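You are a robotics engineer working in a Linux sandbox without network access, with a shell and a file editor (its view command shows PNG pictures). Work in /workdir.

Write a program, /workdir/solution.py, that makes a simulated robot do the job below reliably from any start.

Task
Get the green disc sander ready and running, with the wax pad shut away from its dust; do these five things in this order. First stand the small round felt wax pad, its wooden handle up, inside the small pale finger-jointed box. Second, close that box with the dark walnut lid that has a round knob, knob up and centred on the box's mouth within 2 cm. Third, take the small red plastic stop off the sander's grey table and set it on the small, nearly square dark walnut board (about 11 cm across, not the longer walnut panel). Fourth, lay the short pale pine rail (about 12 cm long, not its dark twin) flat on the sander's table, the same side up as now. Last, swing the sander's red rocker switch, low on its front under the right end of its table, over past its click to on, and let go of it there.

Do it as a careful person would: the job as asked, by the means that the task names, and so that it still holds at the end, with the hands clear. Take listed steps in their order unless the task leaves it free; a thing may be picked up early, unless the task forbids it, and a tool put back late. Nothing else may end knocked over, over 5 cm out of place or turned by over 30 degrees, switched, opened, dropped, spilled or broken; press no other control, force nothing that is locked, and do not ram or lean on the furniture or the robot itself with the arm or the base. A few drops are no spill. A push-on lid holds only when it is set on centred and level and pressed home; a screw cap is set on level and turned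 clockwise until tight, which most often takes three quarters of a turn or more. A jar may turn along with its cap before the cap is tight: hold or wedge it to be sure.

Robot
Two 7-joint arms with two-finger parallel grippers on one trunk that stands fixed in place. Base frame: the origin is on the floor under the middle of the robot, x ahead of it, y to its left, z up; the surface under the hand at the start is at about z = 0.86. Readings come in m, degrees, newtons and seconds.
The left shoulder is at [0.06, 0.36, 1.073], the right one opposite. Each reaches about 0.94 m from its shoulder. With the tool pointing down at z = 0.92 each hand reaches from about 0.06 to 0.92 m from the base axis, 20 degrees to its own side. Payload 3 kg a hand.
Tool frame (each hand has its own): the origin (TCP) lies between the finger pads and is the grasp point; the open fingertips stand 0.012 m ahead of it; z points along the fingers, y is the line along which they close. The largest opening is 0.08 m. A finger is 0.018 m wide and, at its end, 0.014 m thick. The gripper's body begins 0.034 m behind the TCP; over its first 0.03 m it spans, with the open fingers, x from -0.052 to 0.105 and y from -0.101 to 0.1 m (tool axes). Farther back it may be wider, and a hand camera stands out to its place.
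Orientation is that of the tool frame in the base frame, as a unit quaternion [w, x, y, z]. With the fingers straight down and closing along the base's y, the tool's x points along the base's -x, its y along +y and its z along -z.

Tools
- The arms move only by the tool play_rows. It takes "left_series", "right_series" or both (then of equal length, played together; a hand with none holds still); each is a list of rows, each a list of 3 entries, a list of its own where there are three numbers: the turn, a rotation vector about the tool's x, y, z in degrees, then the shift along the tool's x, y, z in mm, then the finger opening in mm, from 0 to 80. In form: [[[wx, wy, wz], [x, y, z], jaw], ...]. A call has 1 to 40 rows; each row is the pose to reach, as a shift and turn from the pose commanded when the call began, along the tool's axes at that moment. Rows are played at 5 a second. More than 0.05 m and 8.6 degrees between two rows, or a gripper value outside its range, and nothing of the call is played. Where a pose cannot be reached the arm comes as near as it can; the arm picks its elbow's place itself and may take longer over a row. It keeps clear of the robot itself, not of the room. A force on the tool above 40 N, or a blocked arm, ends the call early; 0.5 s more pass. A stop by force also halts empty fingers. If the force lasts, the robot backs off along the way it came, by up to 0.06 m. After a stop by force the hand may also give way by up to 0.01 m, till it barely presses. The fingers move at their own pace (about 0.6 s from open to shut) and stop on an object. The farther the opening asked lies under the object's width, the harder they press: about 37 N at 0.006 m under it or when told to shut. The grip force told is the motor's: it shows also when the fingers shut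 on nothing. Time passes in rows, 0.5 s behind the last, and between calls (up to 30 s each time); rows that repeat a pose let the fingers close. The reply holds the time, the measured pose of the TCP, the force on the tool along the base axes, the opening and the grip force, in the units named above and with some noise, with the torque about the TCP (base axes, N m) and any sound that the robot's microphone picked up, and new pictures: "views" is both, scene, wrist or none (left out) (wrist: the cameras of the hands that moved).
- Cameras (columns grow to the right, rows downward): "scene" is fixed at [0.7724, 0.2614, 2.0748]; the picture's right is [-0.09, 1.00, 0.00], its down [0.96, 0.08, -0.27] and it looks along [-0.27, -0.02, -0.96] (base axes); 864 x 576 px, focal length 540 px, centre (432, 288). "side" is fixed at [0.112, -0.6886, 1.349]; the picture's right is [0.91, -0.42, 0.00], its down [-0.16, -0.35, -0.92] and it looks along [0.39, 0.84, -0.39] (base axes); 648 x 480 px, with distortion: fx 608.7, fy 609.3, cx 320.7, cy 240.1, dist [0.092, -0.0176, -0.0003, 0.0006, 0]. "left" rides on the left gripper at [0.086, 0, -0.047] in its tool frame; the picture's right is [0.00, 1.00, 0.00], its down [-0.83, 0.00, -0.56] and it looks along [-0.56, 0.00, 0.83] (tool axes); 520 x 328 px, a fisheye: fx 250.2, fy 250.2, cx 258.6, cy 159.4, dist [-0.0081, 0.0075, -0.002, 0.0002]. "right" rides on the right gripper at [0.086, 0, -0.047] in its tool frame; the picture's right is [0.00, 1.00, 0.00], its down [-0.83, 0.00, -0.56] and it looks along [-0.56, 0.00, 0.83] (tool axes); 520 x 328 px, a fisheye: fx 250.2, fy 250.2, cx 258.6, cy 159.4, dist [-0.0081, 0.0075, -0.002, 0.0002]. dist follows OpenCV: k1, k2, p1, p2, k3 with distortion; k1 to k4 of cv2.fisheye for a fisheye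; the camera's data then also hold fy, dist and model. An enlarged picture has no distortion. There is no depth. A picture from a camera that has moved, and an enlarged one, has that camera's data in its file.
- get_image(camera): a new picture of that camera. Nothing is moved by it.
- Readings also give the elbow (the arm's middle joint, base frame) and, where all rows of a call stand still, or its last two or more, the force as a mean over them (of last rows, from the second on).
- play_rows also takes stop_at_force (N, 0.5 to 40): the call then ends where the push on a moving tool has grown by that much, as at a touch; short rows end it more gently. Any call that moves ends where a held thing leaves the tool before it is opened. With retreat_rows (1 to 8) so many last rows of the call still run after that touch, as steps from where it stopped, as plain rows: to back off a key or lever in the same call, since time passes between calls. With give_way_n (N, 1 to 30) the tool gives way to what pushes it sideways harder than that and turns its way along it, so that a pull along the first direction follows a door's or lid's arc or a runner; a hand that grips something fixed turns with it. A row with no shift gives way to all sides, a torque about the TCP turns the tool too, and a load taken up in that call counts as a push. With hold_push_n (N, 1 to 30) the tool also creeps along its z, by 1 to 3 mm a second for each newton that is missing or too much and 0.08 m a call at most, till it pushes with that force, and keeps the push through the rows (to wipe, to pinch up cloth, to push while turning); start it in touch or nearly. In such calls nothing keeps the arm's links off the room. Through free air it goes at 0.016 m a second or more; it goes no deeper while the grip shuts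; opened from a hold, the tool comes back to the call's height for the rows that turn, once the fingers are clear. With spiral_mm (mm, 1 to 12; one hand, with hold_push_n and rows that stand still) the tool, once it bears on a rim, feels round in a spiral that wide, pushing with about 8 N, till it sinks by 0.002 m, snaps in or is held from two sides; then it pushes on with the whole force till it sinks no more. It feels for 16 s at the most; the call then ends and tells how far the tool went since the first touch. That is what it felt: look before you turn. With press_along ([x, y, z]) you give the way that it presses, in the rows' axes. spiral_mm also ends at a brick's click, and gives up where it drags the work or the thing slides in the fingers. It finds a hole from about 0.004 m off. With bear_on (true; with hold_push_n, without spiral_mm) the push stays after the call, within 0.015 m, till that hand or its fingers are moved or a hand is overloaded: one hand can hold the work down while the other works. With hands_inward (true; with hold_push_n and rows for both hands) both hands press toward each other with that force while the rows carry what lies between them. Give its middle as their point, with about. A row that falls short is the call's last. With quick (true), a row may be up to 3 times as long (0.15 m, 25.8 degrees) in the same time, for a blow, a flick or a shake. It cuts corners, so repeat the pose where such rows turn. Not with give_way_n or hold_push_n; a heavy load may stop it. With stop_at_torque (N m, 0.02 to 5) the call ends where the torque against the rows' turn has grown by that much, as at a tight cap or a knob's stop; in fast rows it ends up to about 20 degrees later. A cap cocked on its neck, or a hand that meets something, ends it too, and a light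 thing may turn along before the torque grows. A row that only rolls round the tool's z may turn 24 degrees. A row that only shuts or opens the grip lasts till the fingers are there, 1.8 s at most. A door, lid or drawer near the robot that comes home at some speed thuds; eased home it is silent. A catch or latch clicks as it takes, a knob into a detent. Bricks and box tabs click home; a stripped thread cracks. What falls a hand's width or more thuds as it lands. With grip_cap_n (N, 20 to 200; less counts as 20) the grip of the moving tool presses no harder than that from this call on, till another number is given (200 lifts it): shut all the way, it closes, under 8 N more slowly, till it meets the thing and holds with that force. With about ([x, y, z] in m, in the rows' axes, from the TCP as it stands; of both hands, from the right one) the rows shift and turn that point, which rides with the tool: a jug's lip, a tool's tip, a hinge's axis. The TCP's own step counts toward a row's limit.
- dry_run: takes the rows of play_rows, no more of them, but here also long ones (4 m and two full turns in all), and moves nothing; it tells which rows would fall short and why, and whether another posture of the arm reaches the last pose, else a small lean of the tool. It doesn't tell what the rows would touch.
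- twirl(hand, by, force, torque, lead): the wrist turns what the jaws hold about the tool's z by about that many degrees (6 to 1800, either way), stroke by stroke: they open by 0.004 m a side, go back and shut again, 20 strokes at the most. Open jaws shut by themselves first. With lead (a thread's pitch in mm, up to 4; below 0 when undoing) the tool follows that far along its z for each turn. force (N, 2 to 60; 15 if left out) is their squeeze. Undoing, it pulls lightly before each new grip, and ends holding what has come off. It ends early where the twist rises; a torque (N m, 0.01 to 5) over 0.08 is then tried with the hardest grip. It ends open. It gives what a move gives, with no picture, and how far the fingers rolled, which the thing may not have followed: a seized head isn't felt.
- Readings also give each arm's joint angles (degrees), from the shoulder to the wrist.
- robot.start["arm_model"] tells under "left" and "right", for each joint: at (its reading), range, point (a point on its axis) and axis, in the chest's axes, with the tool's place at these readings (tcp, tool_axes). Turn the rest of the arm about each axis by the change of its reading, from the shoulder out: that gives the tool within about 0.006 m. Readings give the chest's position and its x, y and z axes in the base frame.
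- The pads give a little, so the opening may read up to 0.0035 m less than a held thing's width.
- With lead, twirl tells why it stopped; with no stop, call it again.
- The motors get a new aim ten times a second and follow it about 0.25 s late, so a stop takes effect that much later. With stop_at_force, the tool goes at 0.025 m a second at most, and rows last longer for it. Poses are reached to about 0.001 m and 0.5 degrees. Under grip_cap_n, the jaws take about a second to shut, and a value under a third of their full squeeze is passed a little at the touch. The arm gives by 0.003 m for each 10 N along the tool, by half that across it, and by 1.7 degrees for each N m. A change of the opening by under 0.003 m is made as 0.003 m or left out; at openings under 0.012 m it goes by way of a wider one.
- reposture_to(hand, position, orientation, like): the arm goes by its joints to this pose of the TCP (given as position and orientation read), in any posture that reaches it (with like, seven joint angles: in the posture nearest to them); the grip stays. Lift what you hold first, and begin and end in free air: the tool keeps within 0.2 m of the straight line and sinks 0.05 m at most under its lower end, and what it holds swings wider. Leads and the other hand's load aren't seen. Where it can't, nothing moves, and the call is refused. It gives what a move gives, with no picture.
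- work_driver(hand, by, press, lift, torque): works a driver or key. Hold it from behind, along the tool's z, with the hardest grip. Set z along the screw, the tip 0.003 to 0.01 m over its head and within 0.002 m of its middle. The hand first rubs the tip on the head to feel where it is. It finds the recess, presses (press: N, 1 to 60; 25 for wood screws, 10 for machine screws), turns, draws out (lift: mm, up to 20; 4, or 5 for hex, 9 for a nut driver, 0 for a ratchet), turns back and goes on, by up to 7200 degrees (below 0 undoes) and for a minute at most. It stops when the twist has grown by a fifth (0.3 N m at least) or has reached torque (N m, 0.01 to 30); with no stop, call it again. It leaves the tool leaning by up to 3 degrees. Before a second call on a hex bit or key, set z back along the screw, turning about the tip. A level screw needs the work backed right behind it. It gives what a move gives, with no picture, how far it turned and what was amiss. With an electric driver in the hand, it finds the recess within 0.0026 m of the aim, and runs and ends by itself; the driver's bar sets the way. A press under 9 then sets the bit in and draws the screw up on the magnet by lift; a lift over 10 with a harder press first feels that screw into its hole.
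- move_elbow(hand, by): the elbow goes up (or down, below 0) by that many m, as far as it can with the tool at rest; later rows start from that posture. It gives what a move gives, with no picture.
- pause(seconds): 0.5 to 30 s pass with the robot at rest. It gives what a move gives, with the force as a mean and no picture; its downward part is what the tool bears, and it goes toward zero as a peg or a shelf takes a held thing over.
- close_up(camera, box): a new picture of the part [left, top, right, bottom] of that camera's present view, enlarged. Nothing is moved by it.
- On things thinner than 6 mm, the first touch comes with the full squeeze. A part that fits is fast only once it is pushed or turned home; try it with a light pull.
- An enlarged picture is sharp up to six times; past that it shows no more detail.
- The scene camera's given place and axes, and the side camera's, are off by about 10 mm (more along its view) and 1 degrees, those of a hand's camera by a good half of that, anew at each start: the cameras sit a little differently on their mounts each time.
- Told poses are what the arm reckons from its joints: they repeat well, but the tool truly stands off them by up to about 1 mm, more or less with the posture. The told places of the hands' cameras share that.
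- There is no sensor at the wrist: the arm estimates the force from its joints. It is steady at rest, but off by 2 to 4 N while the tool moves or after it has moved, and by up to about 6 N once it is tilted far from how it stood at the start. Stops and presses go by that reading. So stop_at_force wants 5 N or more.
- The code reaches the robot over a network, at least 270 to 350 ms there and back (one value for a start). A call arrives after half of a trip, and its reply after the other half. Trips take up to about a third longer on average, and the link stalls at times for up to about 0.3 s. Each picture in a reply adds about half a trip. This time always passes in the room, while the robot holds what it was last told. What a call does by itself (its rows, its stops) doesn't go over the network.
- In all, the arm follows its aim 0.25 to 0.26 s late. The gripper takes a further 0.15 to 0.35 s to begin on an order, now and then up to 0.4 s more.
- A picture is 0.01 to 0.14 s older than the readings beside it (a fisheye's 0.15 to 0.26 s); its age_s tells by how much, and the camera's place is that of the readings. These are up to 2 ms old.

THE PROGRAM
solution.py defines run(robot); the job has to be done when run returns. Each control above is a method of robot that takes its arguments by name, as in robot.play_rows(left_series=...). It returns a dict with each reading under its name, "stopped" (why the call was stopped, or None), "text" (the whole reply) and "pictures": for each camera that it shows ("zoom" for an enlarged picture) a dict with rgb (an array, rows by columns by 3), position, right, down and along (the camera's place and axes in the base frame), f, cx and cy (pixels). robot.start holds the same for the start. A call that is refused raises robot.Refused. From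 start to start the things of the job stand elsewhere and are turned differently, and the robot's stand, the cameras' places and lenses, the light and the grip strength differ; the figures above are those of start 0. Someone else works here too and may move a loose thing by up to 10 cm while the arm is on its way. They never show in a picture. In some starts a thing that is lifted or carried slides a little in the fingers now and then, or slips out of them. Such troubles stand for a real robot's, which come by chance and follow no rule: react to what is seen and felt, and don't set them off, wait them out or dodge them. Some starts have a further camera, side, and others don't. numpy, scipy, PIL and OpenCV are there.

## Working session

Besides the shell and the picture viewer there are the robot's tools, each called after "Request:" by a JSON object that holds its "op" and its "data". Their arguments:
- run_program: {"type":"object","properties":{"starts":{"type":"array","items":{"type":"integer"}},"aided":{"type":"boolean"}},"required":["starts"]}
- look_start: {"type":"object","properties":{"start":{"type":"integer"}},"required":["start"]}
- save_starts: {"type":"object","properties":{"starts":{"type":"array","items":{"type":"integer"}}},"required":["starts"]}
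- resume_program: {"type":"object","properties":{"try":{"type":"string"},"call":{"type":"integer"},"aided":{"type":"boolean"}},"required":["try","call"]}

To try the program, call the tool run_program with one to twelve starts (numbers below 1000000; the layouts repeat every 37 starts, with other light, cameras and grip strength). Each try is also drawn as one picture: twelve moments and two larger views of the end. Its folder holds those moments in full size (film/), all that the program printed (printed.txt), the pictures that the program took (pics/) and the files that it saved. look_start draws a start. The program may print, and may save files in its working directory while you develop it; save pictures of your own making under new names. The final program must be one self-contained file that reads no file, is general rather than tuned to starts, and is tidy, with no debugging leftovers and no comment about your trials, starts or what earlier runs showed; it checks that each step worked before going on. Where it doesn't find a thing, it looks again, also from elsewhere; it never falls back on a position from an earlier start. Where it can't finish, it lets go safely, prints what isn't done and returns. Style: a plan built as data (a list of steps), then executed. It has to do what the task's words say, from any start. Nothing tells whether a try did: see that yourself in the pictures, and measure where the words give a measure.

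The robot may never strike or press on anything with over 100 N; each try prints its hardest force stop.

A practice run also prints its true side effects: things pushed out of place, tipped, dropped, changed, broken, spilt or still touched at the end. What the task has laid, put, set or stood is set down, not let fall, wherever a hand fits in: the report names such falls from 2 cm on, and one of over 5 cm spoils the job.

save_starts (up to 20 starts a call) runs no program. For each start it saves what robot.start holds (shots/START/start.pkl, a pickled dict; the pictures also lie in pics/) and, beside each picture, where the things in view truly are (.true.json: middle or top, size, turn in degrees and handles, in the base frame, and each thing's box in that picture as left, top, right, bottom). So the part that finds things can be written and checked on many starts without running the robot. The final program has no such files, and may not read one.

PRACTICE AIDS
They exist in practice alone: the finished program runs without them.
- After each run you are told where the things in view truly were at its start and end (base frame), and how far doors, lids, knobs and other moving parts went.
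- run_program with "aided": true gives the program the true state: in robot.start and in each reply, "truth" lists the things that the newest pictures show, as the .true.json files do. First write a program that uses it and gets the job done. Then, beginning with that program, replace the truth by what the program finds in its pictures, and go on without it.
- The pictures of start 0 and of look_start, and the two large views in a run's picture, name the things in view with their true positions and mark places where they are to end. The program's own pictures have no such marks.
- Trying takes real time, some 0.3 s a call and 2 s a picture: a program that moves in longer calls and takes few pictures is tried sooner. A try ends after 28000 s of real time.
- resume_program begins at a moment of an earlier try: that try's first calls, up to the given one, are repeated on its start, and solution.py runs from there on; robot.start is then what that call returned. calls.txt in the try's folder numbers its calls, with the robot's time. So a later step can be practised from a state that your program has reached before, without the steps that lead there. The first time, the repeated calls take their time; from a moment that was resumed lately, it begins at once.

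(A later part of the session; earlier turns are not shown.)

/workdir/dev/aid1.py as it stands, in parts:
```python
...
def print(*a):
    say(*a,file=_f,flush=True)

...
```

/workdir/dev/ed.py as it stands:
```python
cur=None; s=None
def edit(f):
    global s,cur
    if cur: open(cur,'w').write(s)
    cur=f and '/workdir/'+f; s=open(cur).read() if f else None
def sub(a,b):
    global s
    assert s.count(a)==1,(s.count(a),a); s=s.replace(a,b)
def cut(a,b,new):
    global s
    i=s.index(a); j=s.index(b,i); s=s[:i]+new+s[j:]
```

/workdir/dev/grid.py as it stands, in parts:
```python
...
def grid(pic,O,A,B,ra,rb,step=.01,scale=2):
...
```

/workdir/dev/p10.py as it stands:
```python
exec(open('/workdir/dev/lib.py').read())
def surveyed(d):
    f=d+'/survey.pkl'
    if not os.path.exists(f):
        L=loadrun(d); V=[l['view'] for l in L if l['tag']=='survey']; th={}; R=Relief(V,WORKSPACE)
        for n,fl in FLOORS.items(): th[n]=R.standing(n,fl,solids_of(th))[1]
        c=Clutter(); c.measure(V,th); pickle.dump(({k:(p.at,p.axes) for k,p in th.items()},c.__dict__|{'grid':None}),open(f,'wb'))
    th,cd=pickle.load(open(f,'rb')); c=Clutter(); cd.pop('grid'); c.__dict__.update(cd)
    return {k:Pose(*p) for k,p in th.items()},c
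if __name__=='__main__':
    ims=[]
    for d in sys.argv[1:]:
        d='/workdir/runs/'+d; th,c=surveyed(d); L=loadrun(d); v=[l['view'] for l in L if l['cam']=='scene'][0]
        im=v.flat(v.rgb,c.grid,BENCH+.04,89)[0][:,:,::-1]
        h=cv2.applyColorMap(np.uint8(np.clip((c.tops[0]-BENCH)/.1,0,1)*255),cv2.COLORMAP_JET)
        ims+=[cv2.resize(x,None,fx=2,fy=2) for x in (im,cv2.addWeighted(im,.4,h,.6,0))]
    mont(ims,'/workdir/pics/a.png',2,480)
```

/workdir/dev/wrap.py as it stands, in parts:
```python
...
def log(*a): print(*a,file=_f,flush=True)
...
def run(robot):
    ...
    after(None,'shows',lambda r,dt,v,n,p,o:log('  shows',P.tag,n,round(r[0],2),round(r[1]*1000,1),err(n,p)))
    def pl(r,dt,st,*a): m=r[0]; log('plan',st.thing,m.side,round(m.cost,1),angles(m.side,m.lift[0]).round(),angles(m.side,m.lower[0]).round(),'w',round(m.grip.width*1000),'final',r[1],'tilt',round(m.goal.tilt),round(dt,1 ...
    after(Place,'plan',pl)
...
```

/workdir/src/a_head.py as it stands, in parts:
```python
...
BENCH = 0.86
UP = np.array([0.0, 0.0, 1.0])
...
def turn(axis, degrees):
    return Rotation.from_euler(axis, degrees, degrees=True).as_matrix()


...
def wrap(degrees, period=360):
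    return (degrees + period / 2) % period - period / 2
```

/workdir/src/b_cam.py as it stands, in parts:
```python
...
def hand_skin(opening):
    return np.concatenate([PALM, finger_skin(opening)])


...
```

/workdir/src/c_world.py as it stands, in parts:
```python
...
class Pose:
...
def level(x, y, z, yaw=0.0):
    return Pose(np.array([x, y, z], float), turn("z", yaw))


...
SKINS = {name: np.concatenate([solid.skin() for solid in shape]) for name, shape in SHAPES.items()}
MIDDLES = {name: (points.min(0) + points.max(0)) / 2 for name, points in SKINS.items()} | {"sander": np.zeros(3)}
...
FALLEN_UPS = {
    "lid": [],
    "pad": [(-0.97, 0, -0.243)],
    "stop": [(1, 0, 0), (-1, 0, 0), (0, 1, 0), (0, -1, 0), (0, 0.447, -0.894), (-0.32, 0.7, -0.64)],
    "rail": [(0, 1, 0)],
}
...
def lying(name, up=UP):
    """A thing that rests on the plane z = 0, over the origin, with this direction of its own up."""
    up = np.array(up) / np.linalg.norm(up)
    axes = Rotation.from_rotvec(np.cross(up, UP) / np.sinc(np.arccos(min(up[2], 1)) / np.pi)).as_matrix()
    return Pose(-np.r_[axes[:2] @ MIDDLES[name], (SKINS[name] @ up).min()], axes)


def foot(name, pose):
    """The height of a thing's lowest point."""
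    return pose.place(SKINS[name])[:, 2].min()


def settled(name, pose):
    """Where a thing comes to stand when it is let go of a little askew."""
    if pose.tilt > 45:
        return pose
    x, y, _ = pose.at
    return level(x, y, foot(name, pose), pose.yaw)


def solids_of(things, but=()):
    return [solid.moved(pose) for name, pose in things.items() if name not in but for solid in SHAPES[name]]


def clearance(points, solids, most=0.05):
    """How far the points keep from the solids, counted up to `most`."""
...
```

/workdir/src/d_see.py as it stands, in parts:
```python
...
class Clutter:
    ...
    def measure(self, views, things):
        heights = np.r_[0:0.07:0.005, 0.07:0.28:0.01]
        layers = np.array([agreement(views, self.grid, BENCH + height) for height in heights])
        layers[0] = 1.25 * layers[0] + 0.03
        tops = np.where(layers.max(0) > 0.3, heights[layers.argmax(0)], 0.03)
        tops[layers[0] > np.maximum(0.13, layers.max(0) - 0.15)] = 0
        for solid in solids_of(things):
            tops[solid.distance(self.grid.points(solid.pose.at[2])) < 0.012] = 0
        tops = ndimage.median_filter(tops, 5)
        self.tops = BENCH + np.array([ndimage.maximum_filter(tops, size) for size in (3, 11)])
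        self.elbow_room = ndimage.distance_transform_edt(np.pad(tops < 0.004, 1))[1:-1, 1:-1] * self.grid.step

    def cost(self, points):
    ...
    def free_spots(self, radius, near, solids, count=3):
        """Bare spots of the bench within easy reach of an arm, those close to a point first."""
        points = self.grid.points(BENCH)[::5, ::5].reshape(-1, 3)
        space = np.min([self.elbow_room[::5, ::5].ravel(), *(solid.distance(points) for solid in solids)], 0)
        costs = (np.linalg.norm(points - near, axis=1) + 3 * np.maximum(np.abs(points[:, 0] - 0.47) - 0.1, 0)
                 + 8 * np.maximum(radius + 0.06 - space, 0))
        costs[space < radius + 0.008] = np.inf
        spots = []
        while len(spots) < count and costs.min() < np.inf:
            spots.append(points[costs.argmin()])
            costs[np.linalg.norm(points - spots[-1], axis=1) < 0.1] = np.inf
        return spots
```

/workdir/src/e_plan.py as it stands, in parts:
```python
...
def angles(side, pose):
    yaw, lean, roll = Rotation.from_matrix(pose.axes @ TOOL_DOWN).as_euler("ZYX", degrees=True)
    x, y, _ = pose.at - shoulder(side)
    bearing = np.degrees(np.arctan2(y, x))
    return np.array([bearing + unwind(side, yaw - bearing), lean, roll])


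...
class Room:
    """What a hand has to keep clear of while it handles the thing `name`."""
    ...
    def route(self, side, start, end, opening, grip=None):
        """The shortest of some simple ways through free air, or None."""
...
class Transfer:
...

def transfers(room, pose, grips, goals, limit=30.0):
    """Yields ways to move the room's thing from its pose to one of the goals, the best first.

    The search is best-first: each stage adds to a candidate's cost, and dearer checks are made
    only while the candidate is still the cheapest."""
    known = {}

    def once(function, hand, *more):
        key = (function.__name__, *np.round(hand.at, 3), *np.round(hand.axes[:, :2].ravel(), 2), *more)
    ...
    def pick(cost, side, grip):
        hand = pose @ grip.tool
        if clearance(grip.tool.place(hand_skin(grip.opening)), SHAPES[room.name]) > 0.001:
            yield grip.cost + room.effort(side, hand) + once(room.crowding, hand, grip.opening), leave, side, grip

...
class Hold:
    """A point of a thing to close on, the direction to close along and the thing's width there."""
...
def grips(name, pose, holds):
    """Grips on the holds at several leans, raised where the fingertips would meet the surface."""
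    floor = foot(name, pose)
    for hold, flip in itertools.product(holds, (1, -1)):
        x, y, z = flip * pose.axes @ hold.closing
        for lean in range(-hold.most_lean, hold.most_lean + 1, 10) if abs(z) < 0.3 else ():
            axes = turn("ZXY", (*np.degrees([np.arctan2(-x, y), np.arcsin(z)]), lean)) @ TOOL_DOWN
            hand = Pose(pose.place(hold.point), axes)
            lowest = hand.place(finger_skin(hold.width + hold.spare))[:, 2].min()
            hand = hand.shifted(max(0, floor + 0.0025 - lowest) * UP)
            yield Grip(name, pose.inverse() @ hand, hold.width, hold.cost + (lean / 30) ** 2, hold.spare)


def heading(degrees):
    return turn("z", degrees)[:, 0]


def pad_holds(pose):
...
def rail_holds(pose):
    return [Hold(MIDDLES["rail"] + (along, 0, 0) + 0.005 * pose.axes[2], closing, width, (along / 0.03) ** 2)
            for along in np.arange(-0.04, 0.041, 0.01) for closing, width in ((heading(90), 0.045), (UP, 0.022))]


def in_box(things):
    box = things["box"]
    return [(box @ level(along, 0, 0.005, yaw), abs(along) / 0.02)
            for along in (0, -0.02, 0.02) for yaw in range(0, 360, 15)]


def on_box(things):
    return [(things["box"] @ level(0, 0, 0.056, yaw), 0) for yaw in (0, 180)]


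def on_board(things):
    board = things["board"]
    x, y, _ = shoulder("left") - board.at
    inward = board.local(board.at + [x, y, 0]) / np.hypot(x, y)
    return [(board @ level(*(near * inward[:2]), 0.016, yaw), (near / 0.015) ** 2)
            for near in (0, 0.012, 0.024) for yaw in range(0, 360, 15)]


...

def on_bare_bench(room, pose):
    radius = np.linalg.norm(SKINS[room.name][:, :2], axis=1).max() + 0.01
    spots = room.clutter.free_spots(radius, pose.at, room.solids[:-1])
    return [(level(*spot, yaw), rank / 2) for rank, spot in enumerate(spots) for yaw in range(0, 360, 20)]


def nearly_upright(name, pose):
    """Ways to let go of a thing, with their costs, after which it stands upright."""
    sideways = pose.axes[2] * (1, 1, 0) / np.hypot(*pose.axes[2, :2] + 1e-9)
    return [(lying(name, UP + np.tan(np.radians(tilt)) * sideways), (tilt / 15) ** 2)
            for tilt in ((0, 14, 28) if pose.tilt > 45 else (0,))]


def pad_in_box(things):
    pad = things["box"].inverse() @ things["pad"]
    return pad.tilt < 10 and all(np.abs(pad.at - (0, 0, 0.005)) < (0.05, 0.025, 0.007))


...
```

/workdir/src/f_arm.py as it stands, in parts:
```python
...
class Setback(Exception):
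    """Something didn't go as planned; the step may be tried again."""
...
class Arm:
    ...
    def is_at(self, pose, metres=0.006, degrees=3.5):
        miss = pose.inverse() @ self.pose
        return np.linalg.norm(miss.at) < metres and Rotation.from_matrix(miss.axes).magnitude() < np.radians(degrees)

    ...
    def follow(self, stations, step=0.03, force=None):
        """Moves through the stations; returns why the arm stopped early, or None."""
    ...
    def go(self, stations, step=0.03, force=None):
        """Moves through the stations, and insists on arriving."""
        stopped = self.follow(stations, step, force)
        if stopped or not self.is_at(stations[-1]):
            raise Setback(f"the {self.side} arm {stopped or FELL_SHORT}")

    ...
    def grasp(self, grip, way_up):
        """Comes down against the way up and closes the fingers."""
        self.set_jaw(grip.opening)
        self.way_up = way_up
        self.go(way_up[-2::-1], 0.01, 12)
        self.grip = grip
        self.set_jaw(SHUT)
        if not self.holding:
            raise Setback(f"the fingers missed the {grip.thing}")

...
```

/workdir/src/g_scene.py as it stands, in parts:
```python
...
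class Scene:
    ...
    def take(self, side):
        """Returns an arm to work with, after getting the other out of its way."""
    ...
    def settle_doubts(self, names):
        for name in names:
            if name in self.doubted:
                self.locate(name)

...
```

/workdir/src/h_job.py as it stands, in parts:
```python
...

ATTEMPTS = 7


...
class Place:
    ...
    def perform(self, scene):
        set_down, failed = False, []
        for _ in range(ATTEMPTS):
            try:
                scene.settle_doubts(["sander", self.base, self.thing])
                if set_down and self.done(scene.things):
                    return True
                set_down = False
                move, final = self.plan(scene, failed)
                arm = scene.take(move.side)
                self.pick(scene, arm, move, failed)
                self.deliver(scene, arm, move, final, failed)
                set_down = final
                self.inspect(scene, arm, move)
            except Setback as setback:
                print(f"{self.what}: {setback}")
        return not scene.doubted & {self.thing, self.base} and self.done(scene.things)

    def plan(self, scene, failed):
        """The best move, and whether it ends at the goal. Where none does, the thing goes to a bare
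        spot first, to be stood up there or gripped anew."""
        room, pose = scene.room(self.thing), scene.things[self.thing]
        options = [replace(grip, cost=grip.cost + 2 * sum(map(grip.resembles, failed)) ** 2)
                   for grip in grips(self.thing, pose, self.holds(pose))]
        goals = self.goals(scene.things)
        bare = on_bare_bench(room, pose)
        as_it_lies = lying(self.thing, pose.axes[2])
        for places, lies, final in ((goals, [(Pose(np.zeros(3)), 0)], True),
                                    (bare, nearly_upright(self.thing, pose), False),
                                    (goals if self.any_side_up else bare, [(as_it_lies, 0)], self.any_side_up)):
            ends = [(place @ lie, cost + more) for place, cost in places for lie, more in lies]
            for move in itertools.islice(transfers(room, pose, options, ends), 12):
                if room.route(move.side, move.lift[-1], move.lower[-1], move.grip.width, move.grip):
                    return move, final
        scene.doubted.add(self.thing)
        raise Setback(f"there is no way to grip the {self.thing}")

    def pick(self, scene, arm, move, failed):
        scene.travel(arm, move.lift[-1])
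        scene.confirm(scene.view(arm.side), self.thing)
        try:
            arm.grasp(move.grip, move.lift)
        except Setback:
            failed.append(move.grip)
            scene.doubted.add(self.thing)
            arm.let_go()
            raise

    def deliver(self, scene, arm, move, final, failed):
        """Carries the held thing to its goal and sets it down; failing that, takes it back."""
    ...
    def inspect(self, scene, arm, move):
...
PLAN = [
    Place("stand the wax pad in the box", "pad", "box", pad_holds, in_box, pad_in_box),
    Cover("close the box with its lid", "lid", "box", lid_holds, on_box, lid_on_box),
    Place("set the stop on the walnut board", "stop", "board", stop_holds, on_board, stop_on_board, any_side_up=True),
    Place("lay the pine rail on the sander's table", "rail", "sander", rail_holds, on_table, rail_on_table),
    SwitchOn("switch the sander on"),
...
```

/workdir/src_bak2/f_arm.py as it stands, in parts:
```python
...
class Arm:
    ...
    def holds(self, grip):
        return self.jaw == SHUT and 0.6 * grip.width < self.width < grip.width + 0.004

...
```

View /workdir/pics/a.png

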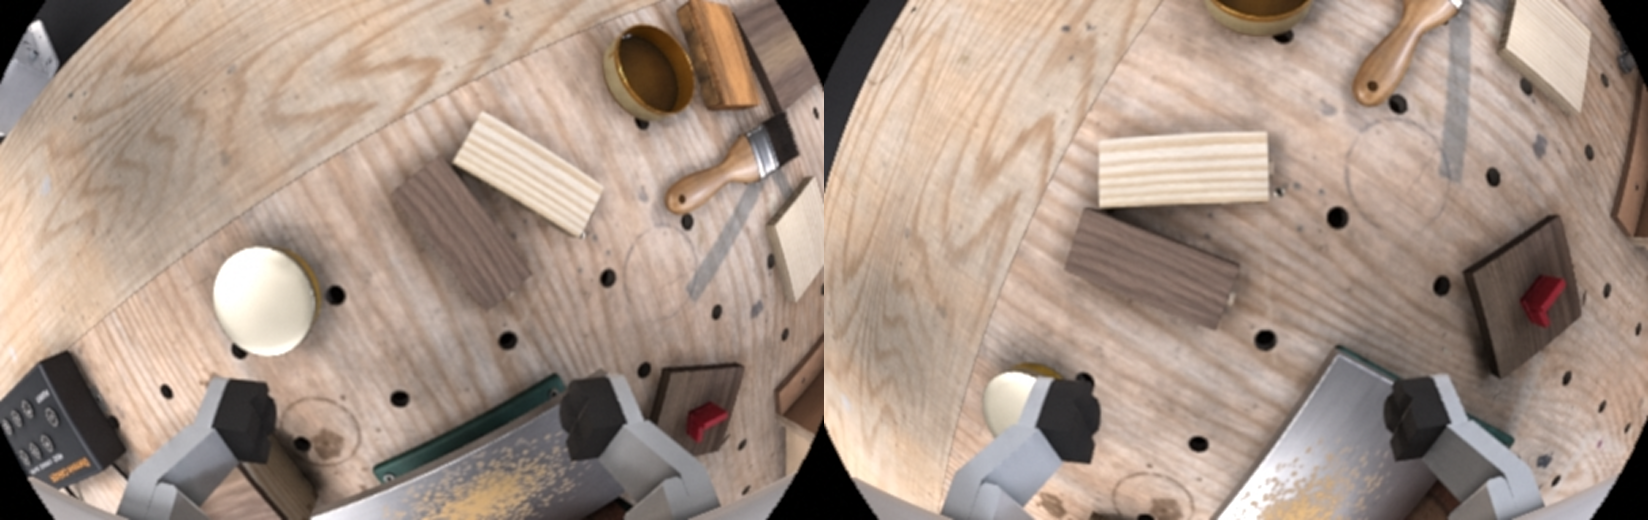

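```bash
cd /workdir; cp -r src src_bak3; cat > /tmp/e.py <<'E'
exec(open('/workdir/dev/ed.py').read())
edit('src/h_job.py')
sub("ATTEMPTS = 7\n","ATTEMPTS = 10\nDETOUR = 8\n")
cut("        set_down, failed = False, []\n","    def pick(self","""        set_down, failed = False, []
        for _ in range(ATTEMPTS):
            try:
                scene.settle_doubts(["sander", self.base, self.thing])
                if set_down and self.done(scene.things):
                    return True
                set_down = False
                move = self.plan(scene, failed)
                final = self.done(scene.things | {self.thing: move.goal})
                arm = scene.take(move.side)
                self.pick(scene, arm, move, failed)
                self.deliver(scene, arm, move, final, failed)
                set_down = final
                self.inspect(scene, arm, move)
            except Setback as setback:
                print(f"{self.what}: {setback}")
        return not scene.doubted & {self.thing, self.base} and self.done(scene.things)

    def plan(self, scene, failed):
        \"\"\"The best move. Where the goal is too hard to reach in one, the thing goes to a bare spot
        first, to be stood up there or gripped anew.\"\"\"
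        room, pose = scene.room(self.thing), scene.things[self.thing]
        options = [replace(grip, cost=grip.cost + 2 * sum(map(grip.resembles, failed)) ** 2)
                   for grip in grips(self.thing, pose, self.holds(pose))]
        goals, bare = self.goals(scene.things), on_bare_bench(room, pose)
        ends = goals + [(place @ lie, DETOUR + cost + more)
                        for place, cost in bare for lie, more in nearly_upright(self.thing, pose)]
        if pose.tilt > 45:
            places, more = (goals, 2) if self.any_side_up else (bare, 2.5 * DETOUR)
            ends += [(place @ lying(self.thing, pose.axes[2]), cost + more) for place, cost in places]
        for move in itertools.islice(transfers(room, pose, options, ends), 30):
            if room.route(move.side, move.lift[-1], move.lower[-1], move.grip.width, move.grip):
                return move
        scene.doubted.add(self.thing)
        raise Setback(f"there is no way to grip the {self.thing}")

""")
edit('src/e_plan.py')
sub("limit=30.0","limit=45.0")
sub("    floor = foot(name, pose)\n    for hold","    floor = max(foot(name, pose), BENCH)\n    for hold")
sub("""    return [(level(*spot, yaw), rank / 2) for rank, spot in enumerate(spots) for yaw in range(0, 360, 20)]""",
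"""    return [(level(*spot, yaw), rank / 2) for rank, spot in enumerate(spots) for yaw in range(0, 360, 20)]""")
edit('src/d_see.py')
sub("8 * np.maximum(radius + 0.06 - space, 0))","8 * np.maximum(0.13 - space, 0))")
edit('src/f_arm.py')
sub("""        self.go(way_up[-2::-1], 0.01, 12)
        self.grip = grip
""","""        self.follow(way_up[-2::-1], 0.01, 12)
        if not self.is_at(way_up[0], 0.004):
            raise Setback(f"the fingers were stopped short of the {grip.thing}")
        self.grip = grip
""")
edit('src/g_scene.py')
edit('dev/wrap.py')
sub("m=r[0]; log('plan'","m=r; log('plan'"); sub("'final',r[1],","'final',st.done(a[0].things|{st.thing:m.goal}),")
edit(None)
E
python3 /tmp/e.py
cat > dev/t13.py <<'E'
__name__='x'; exec(open('/workdir/dev/p10.py').read())
rng=np.random.default_rng(int(sys.argv[1])); name=sys.argv[3]; step=[s for s in PLAN[:4] if s.thing==name][0]
dirs=sorted(glob.glob('/workdir/runs/023_*'))
class S:
    def room(s,n=None): return Room(s.things,s.clutter,n)
for i in range(int(sys.argv[2])):
    d=dirs[i%len(dirs)]; sc=S(); sc.things,sc.clutter=surveyed(d); sc.doubted=set(); th=sc.things
    if name!='pad': th['pad']=in_box(th)[0][0]
    if name in('stop','rail'): th['lid']=on_box(th)[0][0]
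    if name=='rail': th['stop']=on_board(th)[0][0]
    for _ in range(1000):
        a,b=th[name].at,th[step.base].at; p=a+(b-a)*rng.random()+rng.normal(0,.04,3)
        ups=[UP,*FALLEN_UPS[name]]; up=ups[-1] if name=='pad' else ups[rng.integers(len(ups))]
        pose=level(p[0],p[1],BENCH,rng.uniform(0,360))@lying(name,up); pts=pose.place(SKINS[name])
        cells=np.round((pts[:,:2]-sc.clutter.grid.low)/sc.clutter.grid.step).astype(int)
        if clearance(pts,solids_of(th,[name]))>0.002 and sc.clutter.tops[0][tuple(cells.T)].max()<BENCH+.004: break
    th[name]=pose; o=f"{d[-8:]} gap{clearance(pts,solids_of(th,[name]))*1000:.0f} tilt{pose.tilt:.0f}"
    for k in range(4):
        t=time.time()
        try: m=step.plan(sc,[])
        except Setback: o+=f' NONE {time.time()-t:.0f}s'; break
        o+=f' > c{m.cost:.0f} t{m.goal.tilt:.0f} w{m.grip.width*1000:.0f} {time.time()-t:.0f}s'; th[name]=settled(name,m.goal)
        if step.done(th): o+=' ok'; break
    print(o,flush=True)
E
(python3 dev/t13.py 1 12 pad > /tmp/a.txt &  python3 dev/t13.py 2 12 rail > /tmp/b.txt; wait); cat /tmp/a.txt /tmp/b.txt
```

```text
3_start1 gap50 tilt104 > c24 t104 w28 6s > c16 t28 w28 9s > c0 t0 w28 1s ok
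_start16 gap43 tilt104 > c25 t104 w50 4s > c16 t28 w28 7s > c0 t0 w28 0s ok
_start21 gap24 tilt104 > c22 t104 w28 4s > c18 t28 w28 10s > c0 t0 w28 1s ok
_start28 gap36 tilt104 > c24 t104 w14 3s > c17 t28 w28 10s > c0 t0 w28 0s ok
_start35 gap14 tilt104 > c24 t104 w14 1s > c24 t104 w14 3s > c23 t104 w50 3s > c23 t104 w50 3s
3_start8 gap16 tilt104 NONE 0s
3_start1 gap50 tilt104 > c23 t104 w50 5s > c17 t28 w28 12s > c0 t0 w28 1s ok
_start16 gap50 tilt104 > c22 t104 w28 13s > c17 t28 w28 7s > c0 t0 w28 0s ok
_start21 gap50 tilt104 > c18 t28 w28 12s > c0 t0 w28 1s ok
_start28 gap50 tilt104 > c24 t104 w14 5s > c16 t28 w28 14s > c0 t0 w28 0s ok
_start35 gap50 tilt104 > c18 t28 w28 7s > c1 t0 w28 2s ok
3_start8 gap31 tilt104 > c24 t104 w14 3s > c15 t28 w28 12s > c0 t0 w28 0s ok
3_start1 gap50 tilt90 > c21 t90 w22 3s > c20 t90 w22 5s > c20 t90 w22 3s > c20 t90 w22 6s
_start16 gap50 tilt90 > c26 t90 w22 1s > c20 t90 w22 7s > c20 t90 w22 7s > c20 t90 w22 8s
_start21 gap49 tilt0 > c6 t0 w45 1s ok
_start28 gap50 tilt90 > c20 t90 w22 11s > c20 t90 w22 13s > c20 t90 w22 13s > c20 t90 w22 13s
_start35 gap50 tilt0 > c3 t0 w45 5s ok
3_start8 gap50 tilt90 > c20 t90 w22 5s > c20 t90 w22 5s > c20 t90 w22 5s > c20 t90 w22 5s
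3_start1 gap50 tilt90 > c21 t90 w22 3s > c20 t90 w22 4s > c20 t90 w22 4s > c20 t90 w22 4s
_start16 gap20 tilt90 NONE 0s
_start21 gap50 tilt90 > c20 t90 w22 8s > c20 t90 w22 6s > c20 t90 w22 4s > c20 t90 w22 12s
_start28 gap35 tilt90 > c22 t90 w22 2s > c20 t90 w22 11s > c20 t90 w22 11s > c20 t90 w22 10s
_start35 gap18 tilt0 > c8 t0 w45 3s ok
3_start8 gap50 tilt0 > c4 t0 w45 5s ok
```

```bash
cd /workdir; cat > /tmp/t.py <<'E'
__name__='x'; exec(open('/workdir/dev/p10.py').read())
def tipped(x,y,yaw,z=BENCH): return level(x,y,z,yaw)@lying('pad',FALLEN_UPS['pad'][0])
th,c=surveyed('/workdir/runs/023_start35'); print({k:p.at.round(2).tolist() for k,p in th.items()})
room=Room(th,c,'pad')
for near in (th['pad'].at,th['box'].at):
  sp=c.free_spots(.033,near,room.solids[:-1]); print(np.round(sp,2))
  for s in sp[:2]:
   for yaw in (0,90,180,270):
    pose=tipped(*s[:2],yaw); bare=on_bare_bench(room,pose)
    ends=[(p@l,a+b) for p,a in bare for l,b in nearly_upright('pad',pose)]; t=time.time(); o=[]
    for m in itertools.islice(transfers(room,pose,list(grips('pad',pose,pad_holds(pose))),ends),12):
        r=room.route(m.side,m.lift[-1],m.lower[-1],m.grip.width,m.grip); o.append((m.side,round(float(m.cost),1),angles(m.side,m.lift[0]).round().tolist(),angles(m.side,m.lower[0]).round().tolist(),bool(r),round(float(c.cost(m.lift[0].place(hand_skin(.038)))),1),round(float(c.cost(m.lower[0].place(hand_skin(.038)))),1)))
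        if r: break
    print(s[:2].round(2),yaw,len(o),o[-1:],round(time.time()-t,1))
E
timeout 500 python3 /tmp/t.py; python3 dev/p10.py 023_start35
```

```text
{'sander': [0.75, 0.04, 0.97], 'box': [0.7, -0.19, 0.86], 'lid': [0.36, -0.05, 0.86], 'board': [0.88, 0.24, 0.86], 'rail': [0.46, 0.3, 0.86], 'pad': [0.51, -0.27, 0.86], 'stop': [0.75, 0.06, 0.97]}
[[ 0.36 -0.38  0.86]
 [ 0.56 -0.2   0.86]
 [ 0.38  0.15  0.86]]
[ 0.36 -0.38] 0 1 [('right', 9.6, [180.0, -10.0, 0.0], [80.0, 66.0, 0.0], True, 0.1, 0.0)] 5.0
[ 0.36 -0.38] 90 1 [('left', 10.5, [-90.0, -10.0, 0.0], [-60.0, 66.0, 0.0], True, 0.7, 0.0)] 6.7
[ 0.36 -0.38] 180 0 [] 1.9
[ 0.36 -0.38] 270 1 [('right', 8.9, [90.0, -20.0, 0.0], [80.0, 56.0, 0.0], True, 0.0, 0.0)] 4.9
[ 0.56 -0.2 ] 0 1 [('right', 15.2, [180.0, -10.0, 0.0], [80.0, 66.0, 0.0], True, 0.0, 0.0)] 5.3
[ 0.56 -0.2 ] 90 0 [] 2.2
[ 0.56 -0.2 ] 180 1 [('right', 9.3, [-0.0, -20.0, -0.0], [-60.0, 56.0, 0.0], True, 0.4, 0.0)] 8.4
[ 0.56 -0.2 ] 270 0 [] 1.8
[[ 0.56 -0.18  0.86]
 [ 0.36 -0.38  0.86]
 [ 0.38  0.15  0.86]]
[ 0.56 -0.18] 0 1 [('right', 15.2, [180.0, -10.0, 0.0], [80.0, 66.0, 0.0], True, 0.0, 0.0)] 5.5
[ 0.56 -0.18] 90 0 [] 2.1
[ 0.56 -0.18] 180 1 [('right', 9.0, [-0.0, -10.0, -0.0], [-80.0, 66.0, 0.0], True, 0.0, 0.0)] 8.9
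[ 0.56 -0.18] 270 0 [] 2.0
[ 0.36 -0.38] 0 1 [('right', 9.6, [180.0, -10.0, 0.0], [80.0, 66.0, 0.0], True, 0.1, 0.0)] 5.1
[ 0.36 -0.38] 90 1 [('left', 10.5, [-90.0, -10.0, 0.0], [-60.0, 66.0, 0.0], True, 0.7, 0.0)] 6.7
[ 0.36 -0.38] 180 0 [] 1.9
[ 0.36 -0.38] 270 1 [('right', 8.9, [90.0, -20.0, 0.0], [80.0, 56.0, 0.0], True, 0.0, 0.0)] 4.8
```

View /workdir/pics/a.png

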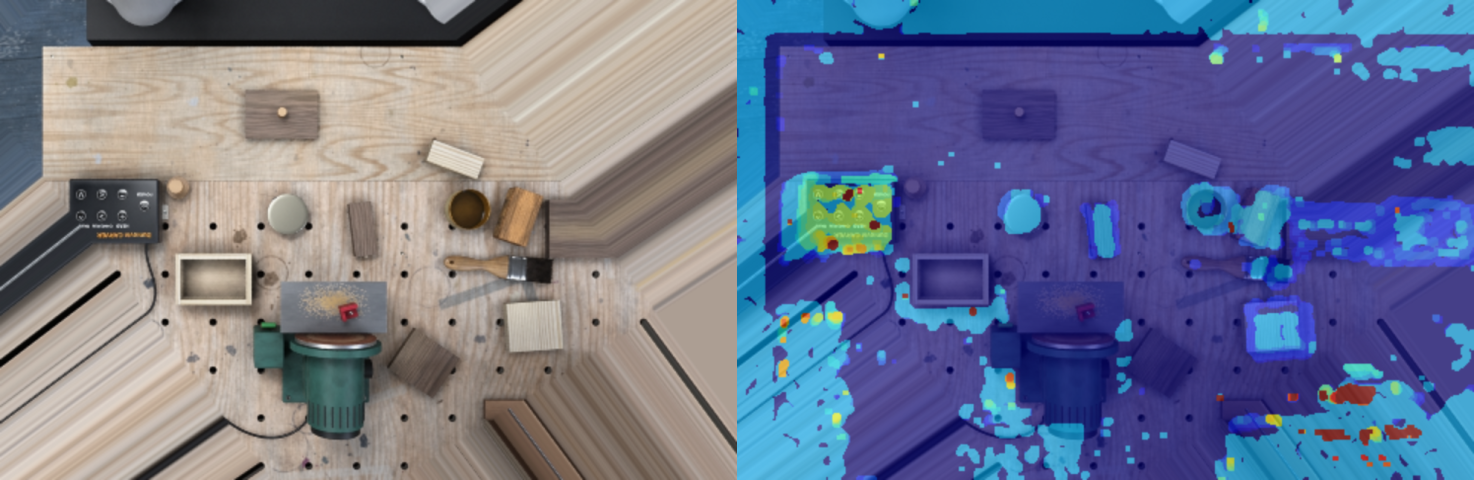

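```bash
cd /workdir; cat > /tmp/e.py <<'E'
exec(open('/workdir/dev/ed.py').read())
edit('src/h_job.py')
sub("ATTEMPTS = 10\nDETOUR = 8\n","ATTEMPTS = 10\n")
cut("        goals, bare = self.goals(scene.things), on_bare_bench(room, pose)\n","        for move in itertools","""        goals = self.goals(scene.things)
        ends = goals + detours(room, pose)
        if self.any_side_up and pose.tilt > 45:
            ends += [(goal @ lying(self.thing, pose.axes[2]), cost + 2) for goal, cost in goals]
""")
edit('src/e_plan.py')
cut("def on_bare_bench","def pad_in_box",'''def detours(room, pose):
    """Ways to leave a thing on the bare bench, with their costs: so that it comes to stand upright
    or, dearer, as it lies but turned."""
    name, up = room.name, pose.axes[2]
    radius = np.linalg.norm(SKINS[name][:, :2], axis=1).max() + 0.01
    sideways = up * (1, 1, 0) / np.hypot(*up[:2] + 1e-9)
    lies = [(turn("z", yaw), lying(name, UP + np.tan(np.radians(tilt)) * sideways), 8 + (tilt / 15) ** 2)
            for tilt in ((0, 14, 28) if pose.tilt > 45 else (0,)) for yaw in range(0, 360, 20)]
    if pose.tilt > 45:
        lie = lying(name, up)
        lies += [(turn("z", yaw) @ pose.axes @ lie.axes.T, lie, 20) for yaw in (-100, -70, 70, 100)]
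    return [(Pose(spot, spin) @ lie, cost + rank / 2) for spin, lie, cost in lies
            for rank, spot in enumerate(room.clutter.free_spots(radius, pose.at, room.solids[:-1]))]


''')
sub("""    return [Hold(MIDDLES["rail"] + (along, 0, 0) + 0.005 * pose.axes[2], closing, width, (along / 0.03) ** 2)
            for along in np.arange(-0.04, 0.041, 0.01) for closing, width in ((heading(90), 0.045), (UP, 0.022))]""",
"""    return [Hold(MIDDLES["rail"] + (along, 0, 0) + 0.005 * pose.axes[2], heading(90), 0.045, (along / 0.03) ** 2)
            for along in np.arange(-0.04, 0.041, 0.01)]""")
sub("""    return [(Pose(spot, spin) @ lie, cost + rank / 2) for spin, lie, cost in lies
            for rank, spot in enumerate(room.clutter.free_spots(radius, pose.at, room.solids[:-1]))]
""","""    spots = room.clutter.free_spots(radius, pose.at, room.solids[:-1])
    return [(Pose(spot, spin) @ lie, cost + rank / 2) for rank, spot in enumerate(spots) for spin, lie, cost in lies]
""")
edit('src/d_see.py')
sub("""        self.elbow_room = ndimage.distance_transform_edt(np.pad(tops < 0.004, 1))[1:-1, 1:-1] * self.grid.step
""","""        bare = ~ndimage.binary_opening(tops > 0.004, np.ones((5, 5)))
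        self.elbow_room = ndimage.distance_transform_edt(np.pad(bare, 1))[1:-1, 1:-1] * self.grid.step
""")
edit(None)
E
python3 /tmp/e.py; rm runs/023_*/survey.pkl; sed -i "s/up=ups\[-1\] if name=='pad' else/up=ups[-1] if name=='pad' else UP if name=='rail' else/" dev/t13.py
python3 - <<'E'
__name__='x'; exec(open('/workdir/dev/p10.py').read())
for d in sorted(glob.glob('/workdir/runs/023_*')): surveyed(d)
E
(python3 dev/t13.py 1 14 pad > /tmp/a.txt &  python3 dev/t13.py 2 18 rail > /tmp/b.txt; python3 dev/t13.py 2 12 stop >> /tmp/b.txt; wait); cat /tmp/a.txt /tmp/b.txt
```

```text
3_start1 gap50 tilt104 > c24 t104 w28 7s > c17 t28 w28 10s > c0 t0 w28 1s ok
_start16 gap43 tilt104 > c26 t104 w50 4s > c16 t28 w28 14s > c0 t0 w28 0s ok
_start21 gap24 tilt104 > c22 t104 w28 4s > c15 t28 w28 8s > c0 t0 w28 1s ok
_start28 gap36 tilt104 > c24 t104 w14 3s > c16 t28 w28 12s > c0 t0 w28 0s ok
_start35 gap14 tilt104 > c25 t104 w14 1s > c17 t28 w28 10s > c0 t0 w28 1s ok
3_start8 gap16 tilt104 NONE 0s
3_start1 gap50 tilt104 > c23 t104 w50 5s > c16 t28 w28 12s > c0 t0 w28 1s ok
_start16 gap50 tilt104 > c22 t104 w28 13s > c19 t28 w28 10s > c0 t0 w28 0s ok
_start21 gap50 tilt104 > c18 t28 w28 14s > c0 t0 w28 1s ok
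_start28 gap50 tilt104 > c24 t104 w14 5s > c16 t28 w28 14s > c0 t0 w28 0s ok
_start35 gap50 tilt104 > c19 t28 w28 8s > c1 t0 w28 3s ok
3_start8 gap31 tilt104 > c24 t104 w14 3s > c15 t28 w28 14s > c0 t0 w28 0s ok
3_start1 gap48 tilt104 > c28 t104 w14 4s > c15 t28 w28 14s > c0 t0 w28 0s ok
_start16 gap50 tilt104 > c17 t28 w28 14s > c0 t0 w28 0s ok
3_start1 gap50 tilt0 > c9 t0 w45 3s ok
_start16 gap11 tilt0 > c6 t0 w45 3s ok
_start21 gap50 tilt0 > c4 t0 w45 1s ok
_start28 gap50 tilt0 > c3 t0 w45 3s ok
_start35 gap50 tilt0 > c3 t0 w45 3s ok
3_start8 gap50 tilt0 > c3 t0 w45 4s ok
3_start1 gap4 tilt0 NONE 0s
_start16 gap19 tilt0 > c5 t0 w45 1s ok
_start21 gap50 tilt0 > c4 t0 w45 1s ok
_start28 gap16 tilt0 NONE 0s
_start35 gap50 tilt0 > c3 t0 w45 3s ok
3_start8 gap2 tilt0 NONE 0s
3_start1 gap50 tilt0 > c8 t0 w45 3s ok
_start16 gap2 tilt0 > c7 t0 w45 2s ok
_start21 gap18 tilt0 NONE 1s
_start28 gap5 tilt0 NONE 0s
_start35 gap50 tilt0 > c4 t0 w45 5s ok
3_start8 gap50 tilt0 > c3 t0 w45 3s ok
3_start1 gap28 tilt90 > c3 t90 w32 1s ok
_start16 gap27 tilt90 > c24 t90 w39 3s ok
_start21 gap2 tilt90 NONE 0s
_start28 gap18 tilt90 > c4 t90 w30 0s ok
_start35 gap22 tilt0 > c10 t0 w36 1s ok
3_start8 gap24 tilt90 NONE 0s
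3_start1 gap14 tilt130 NONE 0s
_start16 gap4 tilt130 NONE 0s
_start21 gap21 tilt90 > c21 t90 w28 7s > c8 t90 w28 8s ok
_start28 gap10 tilt0 > c8 t0 w36 1s ok
_start35 gap2 tilt90 > c10 t90 w39 2s ok
3_start8 gap23 tilt130 NONE 0s
```

```bash
cd /workdir; cat src/[a-y]_*.py dev/wrap.py > solution.py
```

```text
(no output)
```

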